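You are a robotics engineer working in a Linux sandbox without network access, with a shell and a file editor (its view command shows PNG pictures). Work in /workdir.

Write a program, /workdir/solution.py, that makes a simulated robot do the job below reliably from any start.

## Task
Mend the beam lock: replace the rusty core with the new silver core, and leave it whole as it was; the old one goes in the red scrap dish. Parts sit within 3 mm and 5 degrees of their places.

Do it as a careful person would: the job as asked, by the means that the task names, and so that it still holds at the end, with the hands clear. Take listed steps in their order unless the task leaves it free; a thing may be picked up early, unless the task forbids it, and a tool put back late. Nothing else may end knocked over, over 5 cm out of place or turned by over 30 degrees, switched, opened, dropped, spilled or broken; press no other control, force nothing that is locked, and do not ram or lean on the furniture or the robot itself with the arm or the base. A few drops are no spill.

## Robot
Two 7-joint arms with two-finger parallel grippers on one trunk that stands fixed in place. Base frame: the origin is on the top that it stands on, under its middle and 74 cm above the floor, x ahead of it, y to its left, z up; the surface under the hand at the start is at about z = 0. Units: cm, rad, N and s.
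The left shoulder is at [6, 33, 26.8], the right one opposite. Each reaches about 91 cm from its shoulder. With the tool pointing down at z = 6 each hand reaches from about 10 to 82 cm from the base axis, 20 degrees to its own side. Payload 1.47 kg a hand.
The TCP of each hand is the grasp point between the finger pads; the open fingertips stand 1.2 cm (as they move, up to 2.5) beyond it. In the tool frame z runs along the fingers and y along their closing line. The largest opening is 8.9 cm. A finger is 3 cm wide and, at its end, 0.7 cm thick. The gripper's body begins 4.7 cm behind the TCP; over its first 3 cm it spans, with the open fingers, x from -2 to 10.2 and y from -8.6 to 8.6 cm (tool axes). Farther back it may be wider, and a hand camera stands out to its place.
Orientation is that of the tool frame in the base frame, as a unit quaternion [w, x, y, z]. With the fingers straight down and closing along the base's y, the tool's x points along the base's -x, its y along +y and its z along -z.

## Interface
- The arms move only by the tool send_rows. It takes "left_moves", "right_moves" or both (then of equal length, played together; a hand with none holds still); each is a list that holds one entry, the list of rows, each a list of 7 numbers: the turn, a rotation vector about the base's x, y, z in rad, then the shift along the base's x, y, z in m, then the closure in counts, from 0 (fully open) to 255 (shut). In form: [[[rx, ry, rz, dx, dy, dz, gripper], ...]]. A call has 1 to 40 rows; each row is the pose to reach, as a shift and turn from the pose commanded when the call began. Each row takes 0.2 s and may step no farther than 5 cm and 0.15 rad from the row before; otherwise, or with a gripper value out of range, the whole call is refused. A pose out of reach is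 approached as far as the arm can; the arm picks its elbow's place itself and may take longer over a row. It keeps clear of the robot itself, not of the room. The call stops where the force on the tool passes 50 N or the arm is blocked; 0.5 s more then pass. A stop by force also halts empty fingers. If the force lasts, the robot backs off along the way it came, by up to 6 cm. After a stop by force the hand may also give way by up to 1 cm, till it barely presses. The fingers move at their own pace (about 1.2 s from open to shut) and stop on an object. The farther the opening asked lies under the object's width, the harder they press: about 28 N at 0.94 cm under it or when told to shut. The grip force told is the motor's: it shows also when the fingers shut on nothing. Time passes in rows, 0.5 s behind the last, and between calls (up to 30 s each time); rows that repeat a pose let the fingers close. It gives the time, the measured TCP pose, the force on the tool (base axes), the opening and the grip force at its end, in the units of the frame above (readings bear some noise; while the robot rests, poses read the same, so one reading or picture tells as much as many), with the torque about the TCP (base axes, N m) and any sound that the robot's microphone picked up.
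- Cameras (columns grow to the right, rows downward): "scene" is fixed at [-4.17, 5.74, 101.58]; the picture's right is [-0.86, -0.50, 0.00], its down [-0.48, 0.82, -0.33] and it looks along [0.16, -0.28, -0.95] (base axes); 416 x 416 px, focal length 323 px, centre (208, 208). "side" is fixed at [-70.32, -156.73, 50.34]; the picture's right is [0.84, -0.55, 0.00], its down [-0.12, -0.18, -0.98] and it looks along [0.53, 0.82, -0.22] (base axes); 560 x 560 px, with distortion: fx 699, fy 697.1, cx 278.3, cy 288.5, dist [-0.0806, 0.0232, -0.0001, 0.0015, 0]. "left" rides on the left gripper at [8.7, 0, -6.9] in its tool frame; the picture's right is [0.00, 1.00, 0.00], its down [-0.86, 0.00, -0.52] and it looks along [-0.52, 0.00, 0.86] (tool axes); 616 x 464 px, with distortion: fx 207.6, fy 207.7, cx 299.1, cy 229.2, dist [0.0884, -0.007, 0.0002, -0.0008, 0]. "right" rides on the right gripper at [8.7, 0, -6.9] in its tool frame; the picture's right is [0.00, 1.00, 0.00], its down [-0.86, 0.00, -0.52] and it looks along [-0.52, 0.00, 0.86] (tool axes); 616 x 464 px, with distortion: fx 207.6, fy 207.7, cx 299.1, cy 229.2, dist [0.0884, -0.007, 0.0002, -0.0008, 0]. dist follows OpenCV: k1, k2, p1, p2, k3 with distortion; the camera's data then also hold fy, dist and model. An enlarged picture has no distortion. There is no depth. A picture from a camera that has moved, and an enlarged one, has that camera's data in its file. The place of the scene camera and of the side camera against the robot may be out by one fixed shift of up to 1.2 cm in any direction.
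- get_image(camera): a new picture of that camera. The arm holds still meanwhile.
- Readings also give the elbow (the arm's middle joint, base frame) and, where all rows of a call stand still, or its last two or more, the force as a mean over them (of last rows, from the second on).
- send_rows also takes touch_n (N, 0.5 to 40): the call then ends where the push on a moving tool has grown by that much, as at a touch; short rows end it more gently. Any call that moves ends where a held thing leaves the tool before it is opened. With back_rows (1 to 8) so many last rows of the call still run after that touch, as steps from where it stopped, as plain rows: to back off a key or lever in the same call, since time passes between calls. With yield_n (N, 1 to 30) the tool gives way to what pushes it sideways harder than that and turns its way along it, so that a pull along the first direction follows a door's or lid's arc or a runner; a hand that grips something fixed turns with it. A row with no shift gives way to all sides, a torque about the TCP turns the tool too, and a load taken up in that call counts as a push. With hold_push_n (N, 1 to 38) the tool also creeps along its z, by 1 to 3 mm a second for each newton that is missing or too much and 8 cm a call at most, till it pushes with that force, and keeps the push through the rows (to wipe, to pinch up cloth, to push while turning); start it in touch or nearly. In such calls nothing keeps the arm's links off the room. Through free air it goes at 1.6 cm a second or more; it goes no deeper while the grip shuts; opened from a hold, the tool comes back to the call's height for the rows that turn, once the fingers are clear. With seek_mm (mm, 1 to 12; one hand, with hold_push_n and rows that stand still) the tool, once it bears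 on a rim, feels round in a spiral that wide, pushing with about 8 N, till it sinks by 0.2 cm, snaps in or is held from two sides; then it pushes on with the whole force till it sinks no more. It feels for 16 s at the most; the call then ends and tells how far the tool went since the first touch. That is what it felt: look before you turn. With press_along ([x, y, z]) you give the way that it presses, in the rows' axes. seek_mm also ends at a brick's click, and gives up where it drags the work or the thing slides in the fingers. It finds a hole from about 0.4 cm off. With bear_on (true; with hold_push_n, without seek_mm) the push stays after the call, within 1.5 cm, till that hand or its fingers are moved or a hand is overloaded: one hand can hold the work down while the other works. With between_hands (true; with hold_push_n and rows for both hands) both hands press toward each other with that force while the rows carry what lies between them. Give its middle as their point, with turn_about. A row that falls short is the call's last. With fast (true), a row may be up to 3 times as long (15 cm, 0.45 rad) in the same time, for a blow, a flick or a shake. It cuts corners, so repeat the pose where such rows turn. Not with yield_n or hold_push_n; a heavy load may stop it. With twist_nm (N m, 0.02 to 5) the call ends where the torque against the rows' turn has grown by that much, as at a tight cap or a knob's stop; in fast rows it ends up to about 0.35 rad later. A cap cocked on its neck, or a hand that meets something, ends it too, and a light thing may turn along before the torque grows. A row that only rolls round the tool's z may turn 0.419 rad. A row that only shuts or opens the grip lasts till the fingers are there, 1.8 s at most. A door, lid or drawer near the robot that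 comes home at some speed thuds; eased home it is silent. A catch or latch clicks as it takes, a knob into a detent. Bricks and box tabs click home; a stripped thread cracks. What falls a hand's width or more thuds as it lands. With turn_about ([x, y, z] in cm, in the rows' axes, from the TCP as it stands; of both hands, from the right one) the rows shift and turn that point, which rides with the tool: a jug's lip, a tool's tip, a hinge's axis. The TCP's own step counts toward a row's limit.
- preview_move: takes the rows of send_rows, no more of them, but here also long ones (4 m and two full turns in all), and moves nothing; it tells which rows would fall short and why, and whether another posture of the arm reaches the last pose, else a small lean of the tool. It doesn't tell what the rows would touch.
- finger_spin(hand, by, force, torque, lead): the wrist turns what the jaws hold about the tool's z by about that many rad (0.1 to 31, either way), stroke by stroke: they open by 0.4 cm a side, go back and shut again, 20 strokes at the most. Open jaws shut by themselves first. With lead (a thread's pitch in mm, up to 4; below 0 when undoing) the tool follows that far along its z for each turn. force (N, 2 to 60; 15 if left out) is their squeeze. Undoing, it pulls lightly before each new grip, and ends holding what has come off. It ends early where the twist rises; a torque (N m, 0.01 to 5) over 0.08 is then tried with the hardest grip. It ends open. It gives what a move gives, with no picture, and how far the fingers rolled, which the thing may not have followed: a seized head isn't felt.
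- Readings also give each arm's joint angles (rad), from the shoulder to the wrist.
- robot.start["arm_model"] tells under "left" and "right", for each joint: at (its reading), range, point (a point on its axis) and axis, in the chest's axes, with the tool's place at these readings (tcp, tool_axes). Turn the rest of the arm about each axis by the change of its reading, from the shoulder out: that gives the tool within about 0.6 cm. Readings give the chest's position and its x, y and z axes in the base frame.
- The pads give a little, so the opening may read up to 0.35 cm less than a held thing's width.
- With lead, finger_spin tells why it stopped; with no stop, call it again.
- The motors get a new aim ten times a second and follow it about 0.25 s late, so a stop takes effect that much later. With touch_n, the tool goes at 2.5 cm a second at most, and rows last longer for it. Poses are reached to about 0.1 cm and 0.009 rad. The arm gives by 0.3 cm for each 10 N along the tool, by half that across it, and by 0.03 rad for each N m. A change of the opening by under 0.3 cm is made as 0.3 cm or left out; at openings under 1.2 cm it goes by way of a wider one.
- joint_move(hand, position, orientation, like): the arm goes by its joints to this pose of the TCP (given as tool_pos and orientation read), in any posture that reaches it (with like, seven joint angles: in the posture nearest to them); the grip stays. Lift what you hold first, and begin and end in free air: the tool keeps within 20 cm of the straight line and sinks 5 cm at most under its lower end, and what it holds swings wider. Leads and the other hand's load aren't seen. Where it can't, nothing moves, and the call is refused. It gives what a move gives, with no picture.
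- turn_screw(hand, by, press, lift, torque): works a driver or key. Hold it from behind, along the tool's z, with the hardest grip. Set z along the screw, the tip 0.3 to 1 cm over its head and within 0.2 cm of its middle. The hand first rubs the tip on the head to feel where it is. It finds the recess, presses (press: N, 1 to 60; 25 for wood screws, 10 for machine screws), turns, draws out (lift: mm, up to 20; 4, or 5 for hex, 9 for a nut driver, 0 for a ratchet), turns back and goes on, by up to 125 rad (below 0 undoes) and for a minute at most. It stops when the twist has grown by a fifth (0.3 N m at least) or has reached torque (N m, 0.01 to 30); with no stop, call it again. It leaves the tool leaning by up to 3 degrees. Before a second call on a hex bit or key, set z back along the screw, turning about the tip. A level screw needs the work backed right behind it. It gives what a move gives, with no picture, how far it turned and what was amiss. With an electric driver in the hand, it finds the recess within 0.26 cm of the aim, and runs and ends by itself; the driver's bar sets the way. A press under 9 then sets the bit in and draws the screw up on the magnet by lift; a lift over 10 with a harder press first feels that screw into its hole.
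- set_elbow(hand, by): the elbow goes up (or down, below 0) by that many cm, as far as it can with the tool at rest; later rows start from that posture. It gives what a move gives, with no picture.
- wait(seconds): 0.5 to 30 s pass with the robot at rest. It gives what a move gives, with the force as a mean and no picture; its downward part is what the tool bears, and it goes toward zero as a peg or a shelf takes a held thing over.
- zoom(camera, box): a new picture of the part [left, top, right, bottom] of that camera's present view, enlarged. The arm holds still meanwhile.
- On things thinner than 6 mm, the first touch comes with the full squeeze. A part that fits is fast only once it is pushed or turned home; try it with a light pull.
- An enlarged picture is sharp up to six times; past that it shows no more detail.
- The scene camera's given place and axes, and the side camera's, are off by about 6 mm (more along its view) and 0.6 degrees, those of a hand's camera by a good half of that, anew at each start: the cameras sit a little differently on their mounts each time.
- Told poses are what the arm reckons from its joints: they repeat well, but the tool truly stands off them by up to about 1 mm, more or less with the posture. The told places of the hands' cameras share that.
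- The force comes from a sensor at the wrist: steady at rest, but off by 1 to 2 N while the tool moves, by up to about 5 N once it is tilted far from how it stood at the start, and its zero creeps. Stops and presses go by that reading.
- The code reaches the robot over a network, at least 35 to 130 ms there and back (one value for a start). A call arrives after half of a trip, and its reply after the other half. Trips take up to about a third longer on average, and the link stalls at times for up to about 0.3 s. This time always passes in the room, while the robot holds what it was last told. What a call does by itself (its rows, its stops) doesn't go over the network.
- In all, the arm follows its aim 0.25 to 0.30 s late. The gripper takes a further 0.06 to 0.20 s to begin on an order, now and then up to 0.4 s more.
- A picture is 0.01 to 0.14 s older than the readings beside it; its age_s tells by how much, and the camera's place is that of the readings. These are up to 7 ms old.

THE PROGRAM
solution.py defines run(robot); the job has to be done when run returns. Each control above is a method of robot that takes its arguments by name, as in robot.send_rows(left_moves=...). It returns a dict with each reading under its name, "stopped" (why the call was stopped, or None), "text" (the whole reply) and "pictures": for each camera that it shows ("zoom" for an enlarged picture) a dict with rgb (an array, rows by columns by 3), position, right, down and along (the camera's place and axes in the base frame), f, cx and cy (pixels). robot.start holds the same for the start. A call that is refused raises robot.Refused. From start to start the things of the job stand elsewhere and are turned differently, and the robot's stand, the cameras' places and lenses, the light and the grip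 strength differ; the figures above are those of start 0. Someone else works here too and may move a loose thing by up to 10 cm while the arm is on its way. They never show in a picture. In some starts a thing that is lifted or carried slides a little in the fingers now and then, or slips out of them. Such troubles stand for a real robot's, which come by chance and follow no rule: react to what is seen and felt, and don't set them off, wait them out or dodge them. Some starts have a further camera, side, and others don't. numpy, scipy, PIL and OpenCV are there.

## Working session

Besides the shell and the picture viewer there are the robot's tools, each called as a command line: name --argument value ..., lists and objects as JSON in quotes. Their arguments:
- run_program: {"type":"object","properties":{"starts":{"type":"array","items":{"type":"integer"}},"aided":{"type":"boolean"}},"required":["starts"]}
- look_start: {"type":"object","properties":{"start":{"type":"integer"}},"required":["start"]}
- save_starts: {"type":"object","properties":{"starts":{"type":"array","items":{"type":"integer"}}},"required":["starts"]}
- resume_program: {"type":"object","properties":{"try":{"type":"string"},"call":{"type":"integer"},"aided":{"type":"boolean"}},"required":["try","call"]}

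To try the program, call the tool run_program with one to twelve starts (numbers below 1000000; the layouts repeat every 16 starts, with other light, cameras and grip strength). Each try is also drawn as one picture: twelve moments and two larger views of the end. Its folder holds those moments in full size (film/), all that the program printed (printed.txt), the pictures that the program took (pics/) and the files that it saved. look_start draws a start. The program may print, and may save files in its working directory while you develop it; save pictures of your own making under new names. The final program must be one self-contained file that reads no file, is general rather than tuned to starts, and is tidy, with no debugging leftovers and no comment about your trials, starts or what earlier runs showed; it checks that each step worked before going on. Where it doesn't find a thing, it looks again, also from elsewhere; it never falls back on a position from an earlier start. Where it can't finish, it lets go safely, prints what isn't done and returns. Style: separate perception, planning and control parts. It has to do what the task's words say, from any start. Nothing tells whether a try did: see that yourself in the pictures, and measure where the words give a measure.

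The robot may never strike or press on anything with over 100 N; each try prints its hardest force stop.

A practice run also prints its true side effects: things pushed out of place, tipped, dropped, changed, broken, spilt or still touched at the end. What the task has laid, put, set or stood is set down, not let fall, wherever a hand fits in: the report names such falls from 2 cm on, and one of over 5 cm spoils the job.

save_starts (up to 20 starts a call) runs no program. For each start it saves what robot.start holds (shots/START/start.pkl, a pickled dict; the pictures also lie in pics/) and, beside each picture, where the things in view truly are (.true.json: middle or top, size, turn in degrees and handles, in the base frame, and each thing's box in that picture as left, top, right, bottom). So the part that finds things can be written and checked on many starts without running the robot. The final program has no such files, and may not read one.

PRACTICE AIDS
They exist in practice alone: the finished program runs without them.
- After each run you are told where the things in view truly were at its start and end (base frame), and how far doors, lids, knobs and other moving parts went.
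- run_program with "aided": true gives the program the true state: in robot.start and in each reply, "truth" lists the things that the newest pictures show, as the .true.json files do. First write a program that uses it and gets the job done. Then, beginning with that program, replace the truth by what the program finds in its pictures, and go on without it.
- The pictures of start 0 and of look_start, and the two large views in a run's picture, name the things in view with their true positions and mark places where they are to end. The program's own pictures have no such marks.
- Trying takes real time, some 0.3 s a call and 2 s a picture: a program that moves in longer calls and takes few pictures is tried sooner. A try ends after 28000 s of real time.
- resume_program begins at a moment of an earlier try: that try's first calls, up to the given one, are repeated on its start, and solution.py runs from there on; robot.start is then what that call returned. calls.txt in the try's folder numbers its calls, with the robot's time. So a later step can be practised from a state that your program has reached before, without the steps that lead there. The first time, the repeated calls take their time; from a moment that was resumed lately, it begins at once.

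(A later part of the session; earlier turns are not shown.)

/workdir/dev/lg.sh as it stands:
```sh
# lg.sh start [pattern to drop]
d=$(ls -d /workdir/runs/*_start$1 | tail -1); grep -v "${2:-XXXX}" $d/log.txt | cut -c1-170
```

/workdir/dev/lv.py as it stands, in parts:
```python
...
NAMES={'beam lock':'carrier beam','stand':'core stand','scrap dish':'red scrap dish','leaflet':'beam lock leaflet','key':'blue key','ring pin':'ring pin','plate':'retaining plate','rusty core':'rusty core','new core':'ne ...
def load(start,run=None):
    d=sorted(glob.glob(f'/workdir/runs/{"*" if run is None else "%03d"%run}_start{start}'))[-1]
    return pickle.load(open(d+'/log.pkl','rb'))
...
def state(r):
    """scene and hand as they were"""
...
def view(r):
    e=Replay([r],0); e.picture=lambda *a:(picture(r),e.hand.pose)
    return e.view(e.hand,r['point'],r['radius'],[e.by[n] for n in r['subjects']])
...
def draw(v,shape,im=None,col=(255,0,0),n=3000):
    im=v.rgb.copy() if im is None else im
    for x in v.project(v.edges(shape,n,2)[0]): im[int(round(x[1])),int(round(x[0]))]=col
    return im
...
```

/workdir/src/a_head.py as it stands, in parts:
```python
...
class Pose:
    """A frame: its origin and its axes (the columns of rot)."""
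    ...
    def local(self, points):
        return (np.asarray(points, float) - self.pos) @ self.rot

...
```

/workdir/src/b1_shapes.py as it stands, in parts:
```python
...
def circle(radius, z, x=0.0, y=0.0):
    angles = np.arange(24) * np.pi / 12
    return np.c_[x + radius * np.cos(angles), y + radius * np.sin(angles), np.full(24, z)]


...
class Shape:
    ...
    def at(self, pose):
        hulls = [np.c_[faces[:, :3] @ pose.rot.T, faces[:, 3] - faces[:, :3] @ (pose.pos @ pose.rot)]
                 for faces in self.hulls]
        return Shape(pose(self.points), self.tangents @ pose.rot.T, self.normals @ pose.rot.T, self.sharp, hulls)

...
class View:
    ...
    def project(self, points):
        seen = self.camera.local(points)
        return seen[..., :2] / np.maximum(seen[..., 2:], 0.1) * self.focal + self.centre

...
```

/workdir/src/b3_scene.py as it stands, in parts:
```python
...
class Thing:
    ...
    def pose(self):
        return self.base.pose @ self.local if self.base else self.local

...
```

```bash
cd /workdir && sh dev/lg.sh 3 'discover\|glided\|locate\|touch'; echo; sh dev/lg.sh 1 'discover\|glided\|locate\|touch' | sed -n '/fit the new/,$p'
```

```text
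find the lock, the stand, the dish and the new core
   by joints right None [-0.95 -0.56  0.4   2.09  0.21  1.57  2.53] [ 0.94 -0.65 -0.07  2.2  -0.04  1.59 -2.25] 0.84
  calibrated right 0.93 [-0.2  -0.22  0.26]
  calibrated left 0.84 [ 0.06  0.34 -0.43]
   by joints right None [ 2.42  0.34 -2.41  1.75 -0.01  1.55 -2.25] [ 0.78 -1.18 -0.48  2.27 -0.48  1.96 -2.75] 0.81
   by joints right None [ 0.78 -1.18 -0.48  2.27 -0.48  1.96 -2.76] [ 1.34  0.19 -0.05  1.71  0.01  1.24 -1.85] 0.84
take the key out
   closing [-0.04 -0.01 -0.02] None
  pulled key right [-0.4  0.6 -1.3] 
   [16] hold r key 0.57 err [ 0.   -0.03  0.05] yaw 0.7 tilt 0.6/0
   press [-0.1 -1.6  5.9] 0.85 
  insert key [0. 0. 0.] 0.05 
   [18] seat r key 0.63 err [-0.05  0.1   0.08] yaw 0.1 tilt 3.2/2
take the ring pin out
   worth -1.0 0.84
   worth -1.0 0.84
   worth 0.45 0.84
   by joints left None [ 2.39  0.35 -2.39  1.75  0.    1.55 -2.89] [ 0.44  0.23  0.77  1.98 -0.19  1.   -0.12] 0.84
   closing [ 0.01  0.01 -0.05] None
  pulled ring pin left [ 0.4 -0.8 -2.2] 
   [21] hold l ring pin 0.69 err [0.02 0.08 0.13] yaw 0.1 tilt 0.8/0
   press [-0.2  1.1  6.7] 0.92 
  insert ring pin [0. 0. 0.] 0.12 
   [23] seat l ring pin 0.69 err [ 0.06 -0.    0.  ] yaw 0.4 tilt 6.5/7
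take the plate off
   closing [0.01 0.01 0.  ] None
  pulled plate left [ 0.   0.8 -0.7] pop
  bare 0.01 25
  set down plate [-0.01  0.01 -0.03]
put the rusty core in the scrap dish
   worth 0.15 0.84
   by joints right None [ 2.4   0.35 -2.4   1.75  0.    1.55  0.27] [ 2.25  0.89 -1.96  2.47 -2.29 -1.25 -0.39] 0.84
   closing [0.06 0.04 0.01] None
  pulled rusty core right [-0.6  1.5 -0.8] pop
  set down rusty core [-0.01  0.04  0.03]
fit the new core
   by joints right None [ 1.21  0.55 -2.41  2.68 -2.69 -0.94  0.26] [ 1.32  0.72 -0.07  1.43  0.05  1.   -2.05] 0.81
  pick right [-0.04  1.95  0.37] -1.0 1.2 Hold.END
   closing [-0.06  0.02 -0.03] None
   by joints right new core [ 1.31  0.72 -0.06  1.43  0.04  1.   -2.04] [ 1.44 -0.78 -0.67  2.8   0.04  0.46  2.35] 0.84
   by joints left None [ 2.31  0.39 -2.34  1.75  0.05  1.55 -2.6 ] [ 2.68  0.38 -2.5   2.32 -2.14 -1.23 -1.83] 0.83
   [34] offer l new core 0.67 err [-0.04  0.31  0.06] yaw 177.2 tilt 41.6/41
  both [ 0.5 -0.7  0. ] [-0.2  2.  -1.5]
   [35] hold l new core 0.66 err [0.   0.42 0.06] yaw 179.7 tilt 41.4/41
   by joints left new core [ 2.58  0.36 -2.38  2.37 -2.06 -1.19 -1.92] [ 1.4   0.15 -0.2   2.04  0.03  0.94 -1.63] 0.84
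   refused it found no way there; nothing moved [ 2.26  0.29 -1.75  2.29 -1.42 -0.69 -1.86] [ 2.    0.14 -1.15  2.22 -0.81 -0.1  -1.83]
   [37] hold l new core 0.67 err [-0.24 -0.1   0.33] yaw 179.5 tilt 0.1/1
   press [-1.2  2.2  6.8] 1.21 
  insert new core [0. 0. 0.] 0.44 
   press [-1.4  1.3  7.1] 1.01 snap
   [39] seat l new core 0.72 err [-0.12 -0.02  0.23] yaw -178.8 tilt 1.5/0
  seated 0.27 0.04 snap
fit the plate
   by joints left None [ 1.41  0.16 -0.2   2.02  0.04  0.96 -1.62] [ 1.54  0.77 -1.45  2.27 -2.19 -1.02 -0.35] 0.84
   closing [-0.    0.03 -0.06] None
  pulled plate left [-0.1 -0.1 -0.9] 
   [42] hold l plate 0.71 err [-0.07  0.01  0.08] yaw -0.2 tilt 0.1/0
   press [-0.9  0.6  5.7] 1.07 
  insert plate [0. 0. 0.] 0.28 
   press [-1.7  2.7 19.2] 0.93 
   press [-0.6  1.3  6.6] 0.73 
   press [-1.4  1.6 19. ] 0.61 snap
   [44] seat l plate 0.8 err [-0.11  0.05  0.11] yaw -0.2 tilt 0.4/0
  seated 0.11 0.01 snap
fit the ring pin
   [46] seat l ring pin 0.57 err [-0.06 -0.06  0.02] yaw 0.5 tilt 6.5/7
   closing [ 0.03 -0.02 -0.04] None
  pulled ring pin left [ 1.1 -0.9  0.1] 
   [47] hold l ring pin 0.65 err [ 0.    0.07 -0.03] yaw -0.3 tilt 3.4/4
   [49] hold l ring pin 0.72 err [ 0.02 -0.03 -0.04] yaw 0.4 tilt 0.2/1
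   press [-1.1  0.5  6.1] 1.47 
  insert ring pin [0. 0. 0.] 0.67 
   press [0.  0.4 7.8] 0.71 snap
   [51] seat l ring pin 0.62 err [0.03 0.04 0.05] yaw -0.2 tilt 0.3/0
  seated 0.06 0.01 snap
fit the key
   by joints right None [ 2.24  0.41 -2.3   1.75  0.07  1.55  2.33] [ 1.51  0.23 -0.18  2.08  0.05  0.84  0.17] 0.84
   [53] seat r key 0.62 err [0.05 0.1  0.03] yaw -0.3 tilt 5.7/5
   closing [ 0. -0.  0.] None
  pulled key right [ 0.3 -0.1 -0.3] 
   [54] hold r key 0.6 err [-0.08 -0.02 -0.  ] yaw 0.2 tilt 0.9/0
   [56] hold r key 0.59 err [-0.    0.04  0.02] yaw 0.7 tilt 0.4/1
   press [0.1 0.6 3.2] 0.86 snap
  insert key [0. 0. 0.] 0.05 snap
   press [ 1.   0.8 -2.3] 0.75 snap
   [58] seat r key 0.65 err [-0.04  0.02  0.15] yaw 0.4 tilt 1.7/1
  seated 0.12 0.03 snap
take the hands away

fit the new core
  pick left [0.17 1.96 0.19] -1.0 1.2 Hold.END
   closing [ 0.01 -0.03 -0.01] None
   by joints left new core [ 1.79  0.39 -2.5   2.81  0.37  0.68 -1.26] [ 1.44 -0.78 -0.67  2.8   0.03  0.46  2.35] 0.84
   refused it found no way there; nothing moved [ 1.36  0.07 -1.59  2.11 -0.05  0.72  0.78] [ 1.35 -0.37 -1.3   2.27  0.13  0.48  1.25]
   refused it found no way there; nothing moved [ 1.36  0.07 -1.59  2.11 -0.05  0.72  0.78] [ 1.46 -0.53 -1.06  2.22  0.25  0.63  1.78]
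   [45] offer r new core 0.58 err [-0.01 -0.04  0.07] yaw 179.3 tilt 41.5/39
  both [ 0.5 -1.  -0.7] [-0.2 -0.2 -0.4]
   [46] hold r new core 0.66 err [-0.01 -0.15 -0.01] yaw 178.7 tilt 39.4/39
   by joints right new core [ 2.43  1.32 -2.4   2.65  1.44  1.91  1.36] [ 2.06  0.32 -0.85  1.94  0.31  0.97  2.73] 0.83
   [48] hold r new core 0.66 err [-0.04 -0.1   0.13] yaw 179.2 tilt 0.3/0
   press [-0.9 -3.4  6.5] 0.94 snap
  insert new core [0. 0. 0.] 0.14 snap
   press [-0.7 -3.2  4.6] 0.84 snap
   [50] seat r new core 0.66 err [ 0.03 -0.09  0.23] yaw 179.4 tilt 1.2/0
  seated 0.24 0.02 snap
fit the plate
   by joints left None [ 2.25  0.41 -2.31  1.75  0.07  1.55  2.35] [ 1.99  0.41 -0.98  2.17  0.48  0.79 -2.54] 0.84
   closing [ 0.04 -0.03 -0.01] None
  pulled plate left [ 0.2 -0.2 -0.6] 
   [53] hold l plate 0.83 err [ 0.04 -0.01 -0.02] yaw 0.5 tilt 0.5/1
   press [-2.3 -0.9  5.6] 0.96 
  insert plate [0. 0. 0.] 0.17 
   press [-1.1  0.4 18.8] 0.84 
   press [-0.7  1.1  6.2] 0.7 
   press [-1.   2.9 24.7] 0.52 snap
   [55] seat l plate 0.91 err [-0.05  0.    0.08] yaw 0.4 tilt 0.7/0
  seated 0.1 0.01 snap
fit the ring pin
   worth 0.51 0.84
   worth 0.51 0.84
   worth 0.42 0.84
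   by joints left None [ 1.49 -1.15 -0.62  2.9  -0.56  1.35 -1.9 ] [ 1.03 -0.93 -1.07  2.75  2.26 -1.15  2.25] 0.84
   [57] seat l ring pin 0.62 err [-0.04 -0.02  0.02] yaw -0.2 tilt 5.4/5
   closing [-0.01 -0.04  0.02] None
  pulled ring pin left [-0.9  0.1  0. ] 
   [58] hold l ring pin 0.69 err [-0.09  0.21  0.03] yaw 0.1 tilt 5.3/4
   [60] hold l ring pin 0.72 err [-0.06  0.29 -0.08] yaw 0.2 tilt 0.5/1
   press [-1.3 -0.9  5.2] 3.05 
  insert ring pin [0. 0. 0.] 2.25 
   [61] hold l ring pin 0.74 err [-0.01  0.35  0.02] yaw 0.1 tilt 0.8/1
   press [-0.6  1.3  6. ] 3.1 
  insert ring pin [0. 0. 0.] 2.3 
   press [-0.4  1.1  5.6] 3.1 
  insert ring pin [0.15 0.   0.  ] 2.3 
   press [-0.5  1.3  5.8] 3.11 
  insert ring pin [0.08 0.13 0.  ] 2.31 
   press [-0.2  0.7  5.4] 3.07 
  insert ring pin [-0.07  0.13  0.  ] 2.27 
   press [0.  0.7 5.6] 3.12 
  insert ring pin [-0.15  0.    0.  ] 2.32 
   press [-0.7  0.9  5.4] 3.09 
  insert ring pin [-0.08 -0.13  0.  ] 2.29 
   press [-1.   0.7  5.5] 3.1 
  insert ring pin [ 0.08 -0.13  0.  ] 2.3 
   press [-0.7  1.2  5.9] 3.09 
  insert ring pin [0.24 0.14 0.  ] 2.29 
   press [-0.4  0.8  5.3] 1.52 
  insert ring pin [0.   0.28 0.  ] 0.72 
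   press [0.  0.6 5.6] 0.82 snap
   [63] seat l ring pin 0.71 err [-0.01 -0.    0.  ] yaw -0.2 tilt 0.1/0
  seated 0.05 0.01 snap
fit the key
   by joints left None [ 1.33 -0.26 -0.49  2.42  2.99 -0.95  2.42] [ 0.83 -1.03 -0.94  2.87  2.31 -1.2  -0.95] 0.8
   [65] seat l key 0.61 err [-0.04 -0.01  0.09] yaw 0.0 tilt 9.7/9
   closing [-0.03 -0.   -0.05] None
  pulled key left [ 0.9  0.9 -0.2] 
   [66] hold l key 0.61 err [-0.01 -0.17  0.04] yaw -1.0 tilt 8.6/6
   [68] hold l key 0.55 err [-0.02 -0.14  0.08] yaw -0.4 tilt 0.3/2
   press [-0.7  0.1  2.8] 0.87 snap
  insert key [0. 0. 0.] 0.07 snap
   press [-0.2 -0.1  0.3] 0.77 snap
   [70] seat l key 0.64 err [0.05 0.09 0.21] yaw -0.2 tilt 0.9/3
  seated 0.2 0.02 snap
take the hands away
```

View /workdir/runs/023_start1/film.png

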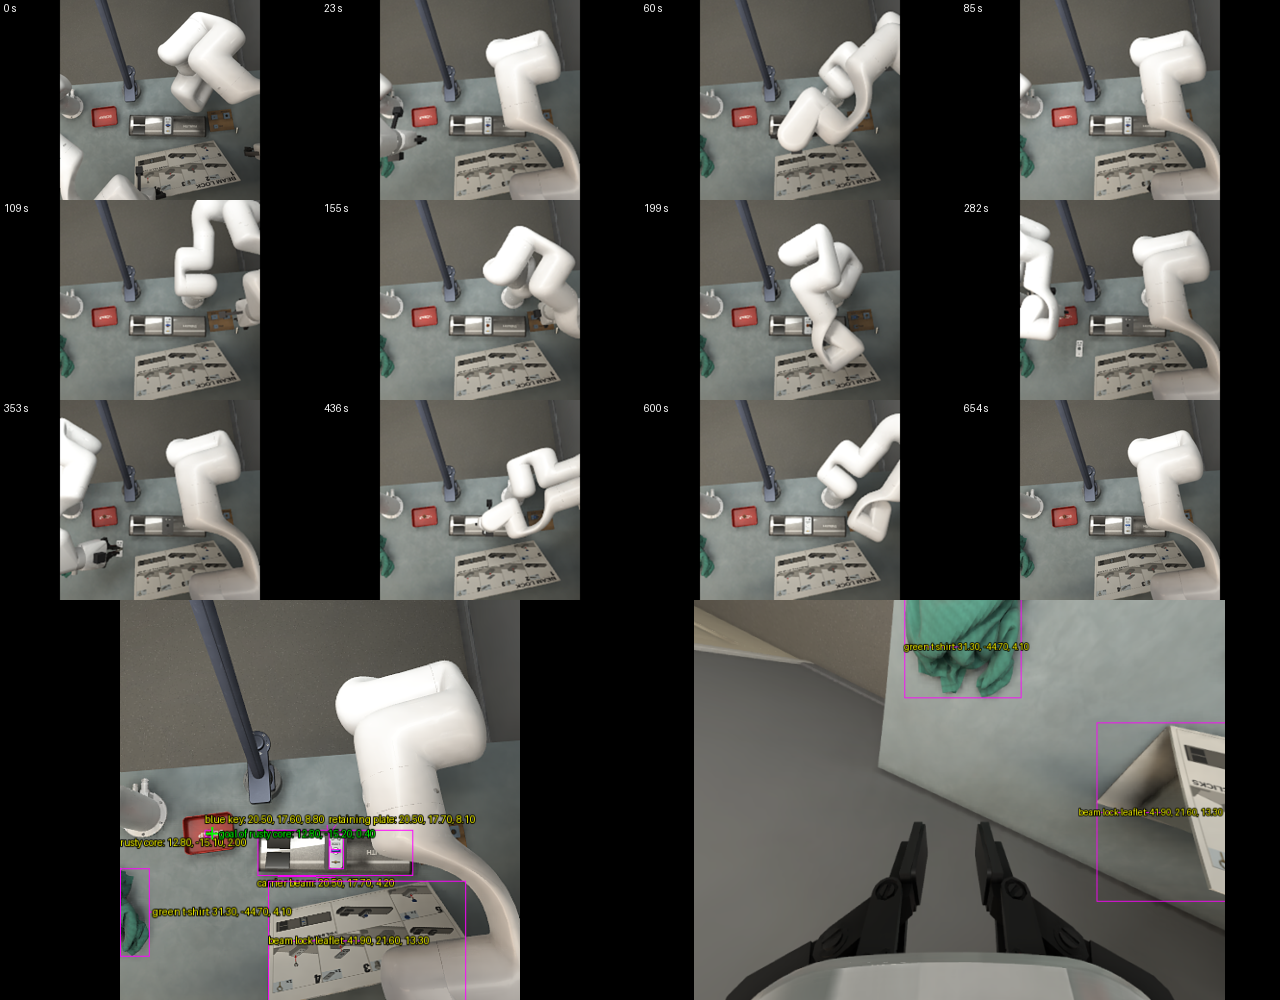

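```bash
cd /workdir && sh dev/lg.sh 1 | grep 'locate\|calib'; sh dev/lg.sh 3 | grep 'locate' | tail -12; python dev/lv.py 1: 58 60 61 3: 35 37 39
```

```text
  calibrated right 0.91 [ 0.28 -0.01 -0.16]
  calibrated left 0.9 [ 0.3  -0.11 -0.83]
   [25] locate l beam lock 0.74 err [ 0.04 -0.02] yaw 0.2 tilt 0.0/0
   [26] locate l stand 0.86 err [-0.02 -0.05] yaw -0.2 tilt 0.0/0
   [28] locate l stand 0.85 err [-0.01  0.01] yaw -0.2 tilt 0.0/0
   [30] locate l beam lock 0.74 err [ 0.04 -0.02] yaw 0.2 tilt 0.0/0
   [31] locate l stand 0.87 err [-0.02 -0.03] yaw -0.2 tilt 0.0/0
   [33] locate l stand 0.86 err [-0.02 -0.04] yaw -0.3 tilt 0.0/0
   [35] locate l beam lock 0.81 err [ 0.   -0.01] yaw 0.2 tilt 0.0/0
   [39] locate r beam lock 0.71 err [0.   0.01] yaw 0.1 tilt 0.0/0
   [40] locate r scrap dish 0.85 err [-0.02  0.11] yaw -0.3 tilt 0.0/0
   [44] locate l new core 0.69 err [ 0.07 -0.03  0.07] yaw -89.8 tilt 80.2/80
   [47] locate r beam lock 0.64 err [0.01 0.02] yaw 0.1 tilt 0.0/0
   [49] locate r beam lock 0.66 err [0.03 0.01] yaw 0.1 tilt 0.0/0
   [51] locate l plate 0.82 err [ 0.01 -0.05  0.  ] yaw 0.2 tilt 0.5/0
   [52] locate l beam lock 0.84 err [ 0.03 -0.02] yaw 0.3 tilt 0.0/0
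   [54] locate l beam lock 0.82 err [-0.01 -0.  ] yaw 0.3 tilt 0.0/0
   [56] locate l stand 0.88 err [-0.05 -0.05] yaw -0.3 tilt 0.0/0
   [59] locate l beam lock 0.72 err [ 0.   -0.03] yaw 0.3 tilt 0.0/0
   [62] locate l beam lock 0.74 err [ 0.   -0.04] yaw 0.3 tilt 0.0/0
   [64] locate l stand 0.85 err [-0.06  0.01] yaw 0.3 tilt 0.0/0
   [67] locate l beam lock 0.69 err [0.04 0.  ] yaw 0.3 tilt 0.0/0
   [69] locate l beam lock 0.7 err [0.05 0.  ] yaw 0.3 tilt 0.0/0
   [33] locate r new core 0.63 err [-0.15  0.03  0.03] yaw -178.4 tilt 80.8/81
   [36] locate l beam lock 0.73 err [-0.02 -0.01] yaw -0.4 tilt 0.0/0
   [38] locate l beam lock 0.69 err [-0.02  0.02] yaw -0.4 tilt 0.0/0
   [40] locate l plate 0.82 err [-0.13  0.    0.07] yaw -0.2 tilt 0.8/0
   [41] locate l beam lock 0.8 err [-0.03  0.07] yaw -0.3 tilt 0.0/0
   [43] locate l beam lock 0.72 err [-0.07  0.06] yaw -0.3 tilt 0.0/0
   [45] locate l stand 0.84 err [-0.01 -0.07] yaw -0.2 tilt 0.0/0
   [48] locate l beam lock 0.69 err [-0.03  0.09] yaw -0.4 tilt 0.0/0
   [50] locate l beam lock 0.68 err [-0.04  0.12] yaw -0.4 tilt 0.0/0
   [52] locate r stand 0.91 err [-0.    0.09] yaw -0.4 tilt 0.0/0
   [55] locate r beam lock 0.75 err [-0.05  0.06] yaw -0.4 tilt 0.0/0
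   [57] locate r beam lock 0.73 err [-0.03  0.05] yaw -0.5 tilt 0.0/0
```

View /workdir/dev/m.png

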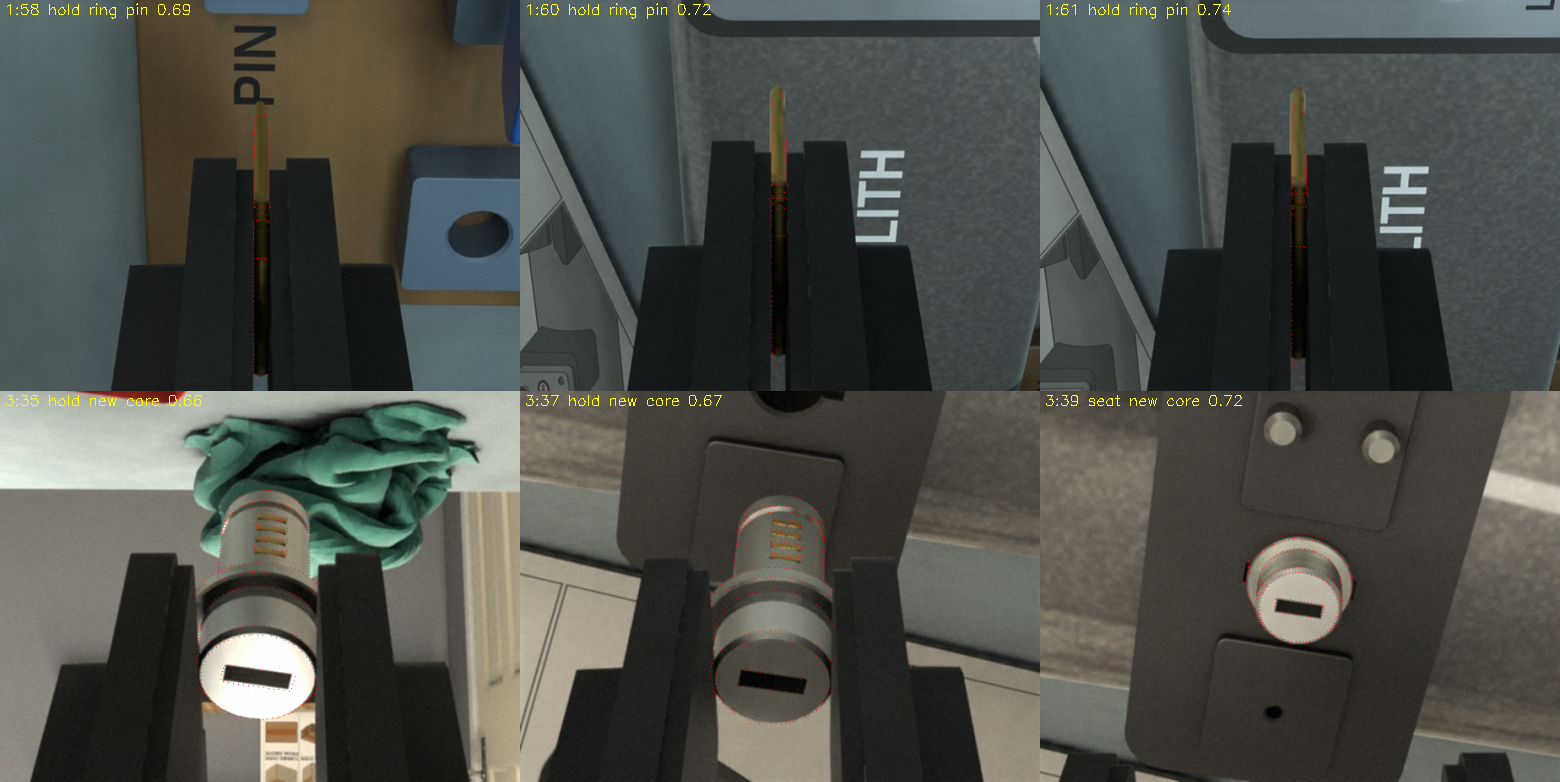

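```bash
cd /workdir/dev && cat > x.py <<'E'
from lv import *
items=[]
for st,i in ((1,58),(1,61),(3,49)):
    L=load(st,23); r=L[i]; v=view(r); n=r['notes'][0]; sc,h,by=state(r); part=by[n['name']]; p=Pose(*n['pose'])
    im=draw(v,part.shape.at(p)); t=r['truth'][NAMES[n['name']]]
    c=v.project(np.array(t['centre'])); cv2.circle(im,(int(c[0]),int(c[1])),2,(0,255,0),-1); c=v.project(p([0,0,2.35])); cv2.circle(im,(int(c[0]),int(c[1])),2,(0,0,255),-1)
    print(t,h.pose.pos,h.pose.local(t['centre']),h.pose.local(p([0,0,2.35])),h.pose.local(p.pos))
    items.append(cv2.resize((255*(im[60:464,258:358]/255)**0.6).astype(np.uint8),None,fx=2.6,fy=2.6,interpolation=cv2.INTER_NEAREST))
    items.append(cv2.resize((255*(v.rgb[60:464,258:358]/255)**0.6).astype(np.uint8),None,fx=2.6,fy=2.6,interpolation=cv2.INTER_CUBIC))
cv2.imwrite('m.png',np.hstack(items)[...,::-1])
E
python x.py
```

```text
{'name': 'ring pin', 'centre': [22.7, 43.3, 9.2], 'size': [2.2, 0.7, 4.7], 'yaw': -88.0, 'tilt': 4, 'foot_top_z': [6.8, 11.6]} [22.64 43.34 12.26] [ 0.03 -0.06  3.06] [-0.18  0.03  3.03] [0.04 0.02 5.37]
{'name': 'ring pin', 'centre': [23.3, 17.1, 14.7], 'size': [2.2, 0.7, 4.7], 'yaw': -96.0, 'tilt': 1, 'foot_top_z': [12.3, 17.1]} [23.27 16.93 17.73] [ 0.09 -0.02  3.03] [-0.25  0.03  3.05] [-0.08  0.02  5.39]
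{'name': 'ring pin', 'centre': [26.2, -13.3, 15.4], 'size': [2.2, 0.7, 4.7], 'yaw': -81.0, 'tilt': 1, 'foot_top_z': [13.0, 17.7]} [ 26.18 -13.36  18.35] [-0.13 -0.    2.95] [-0.17  0.01  2.98] [-0.32 -0.01  5.33]
```

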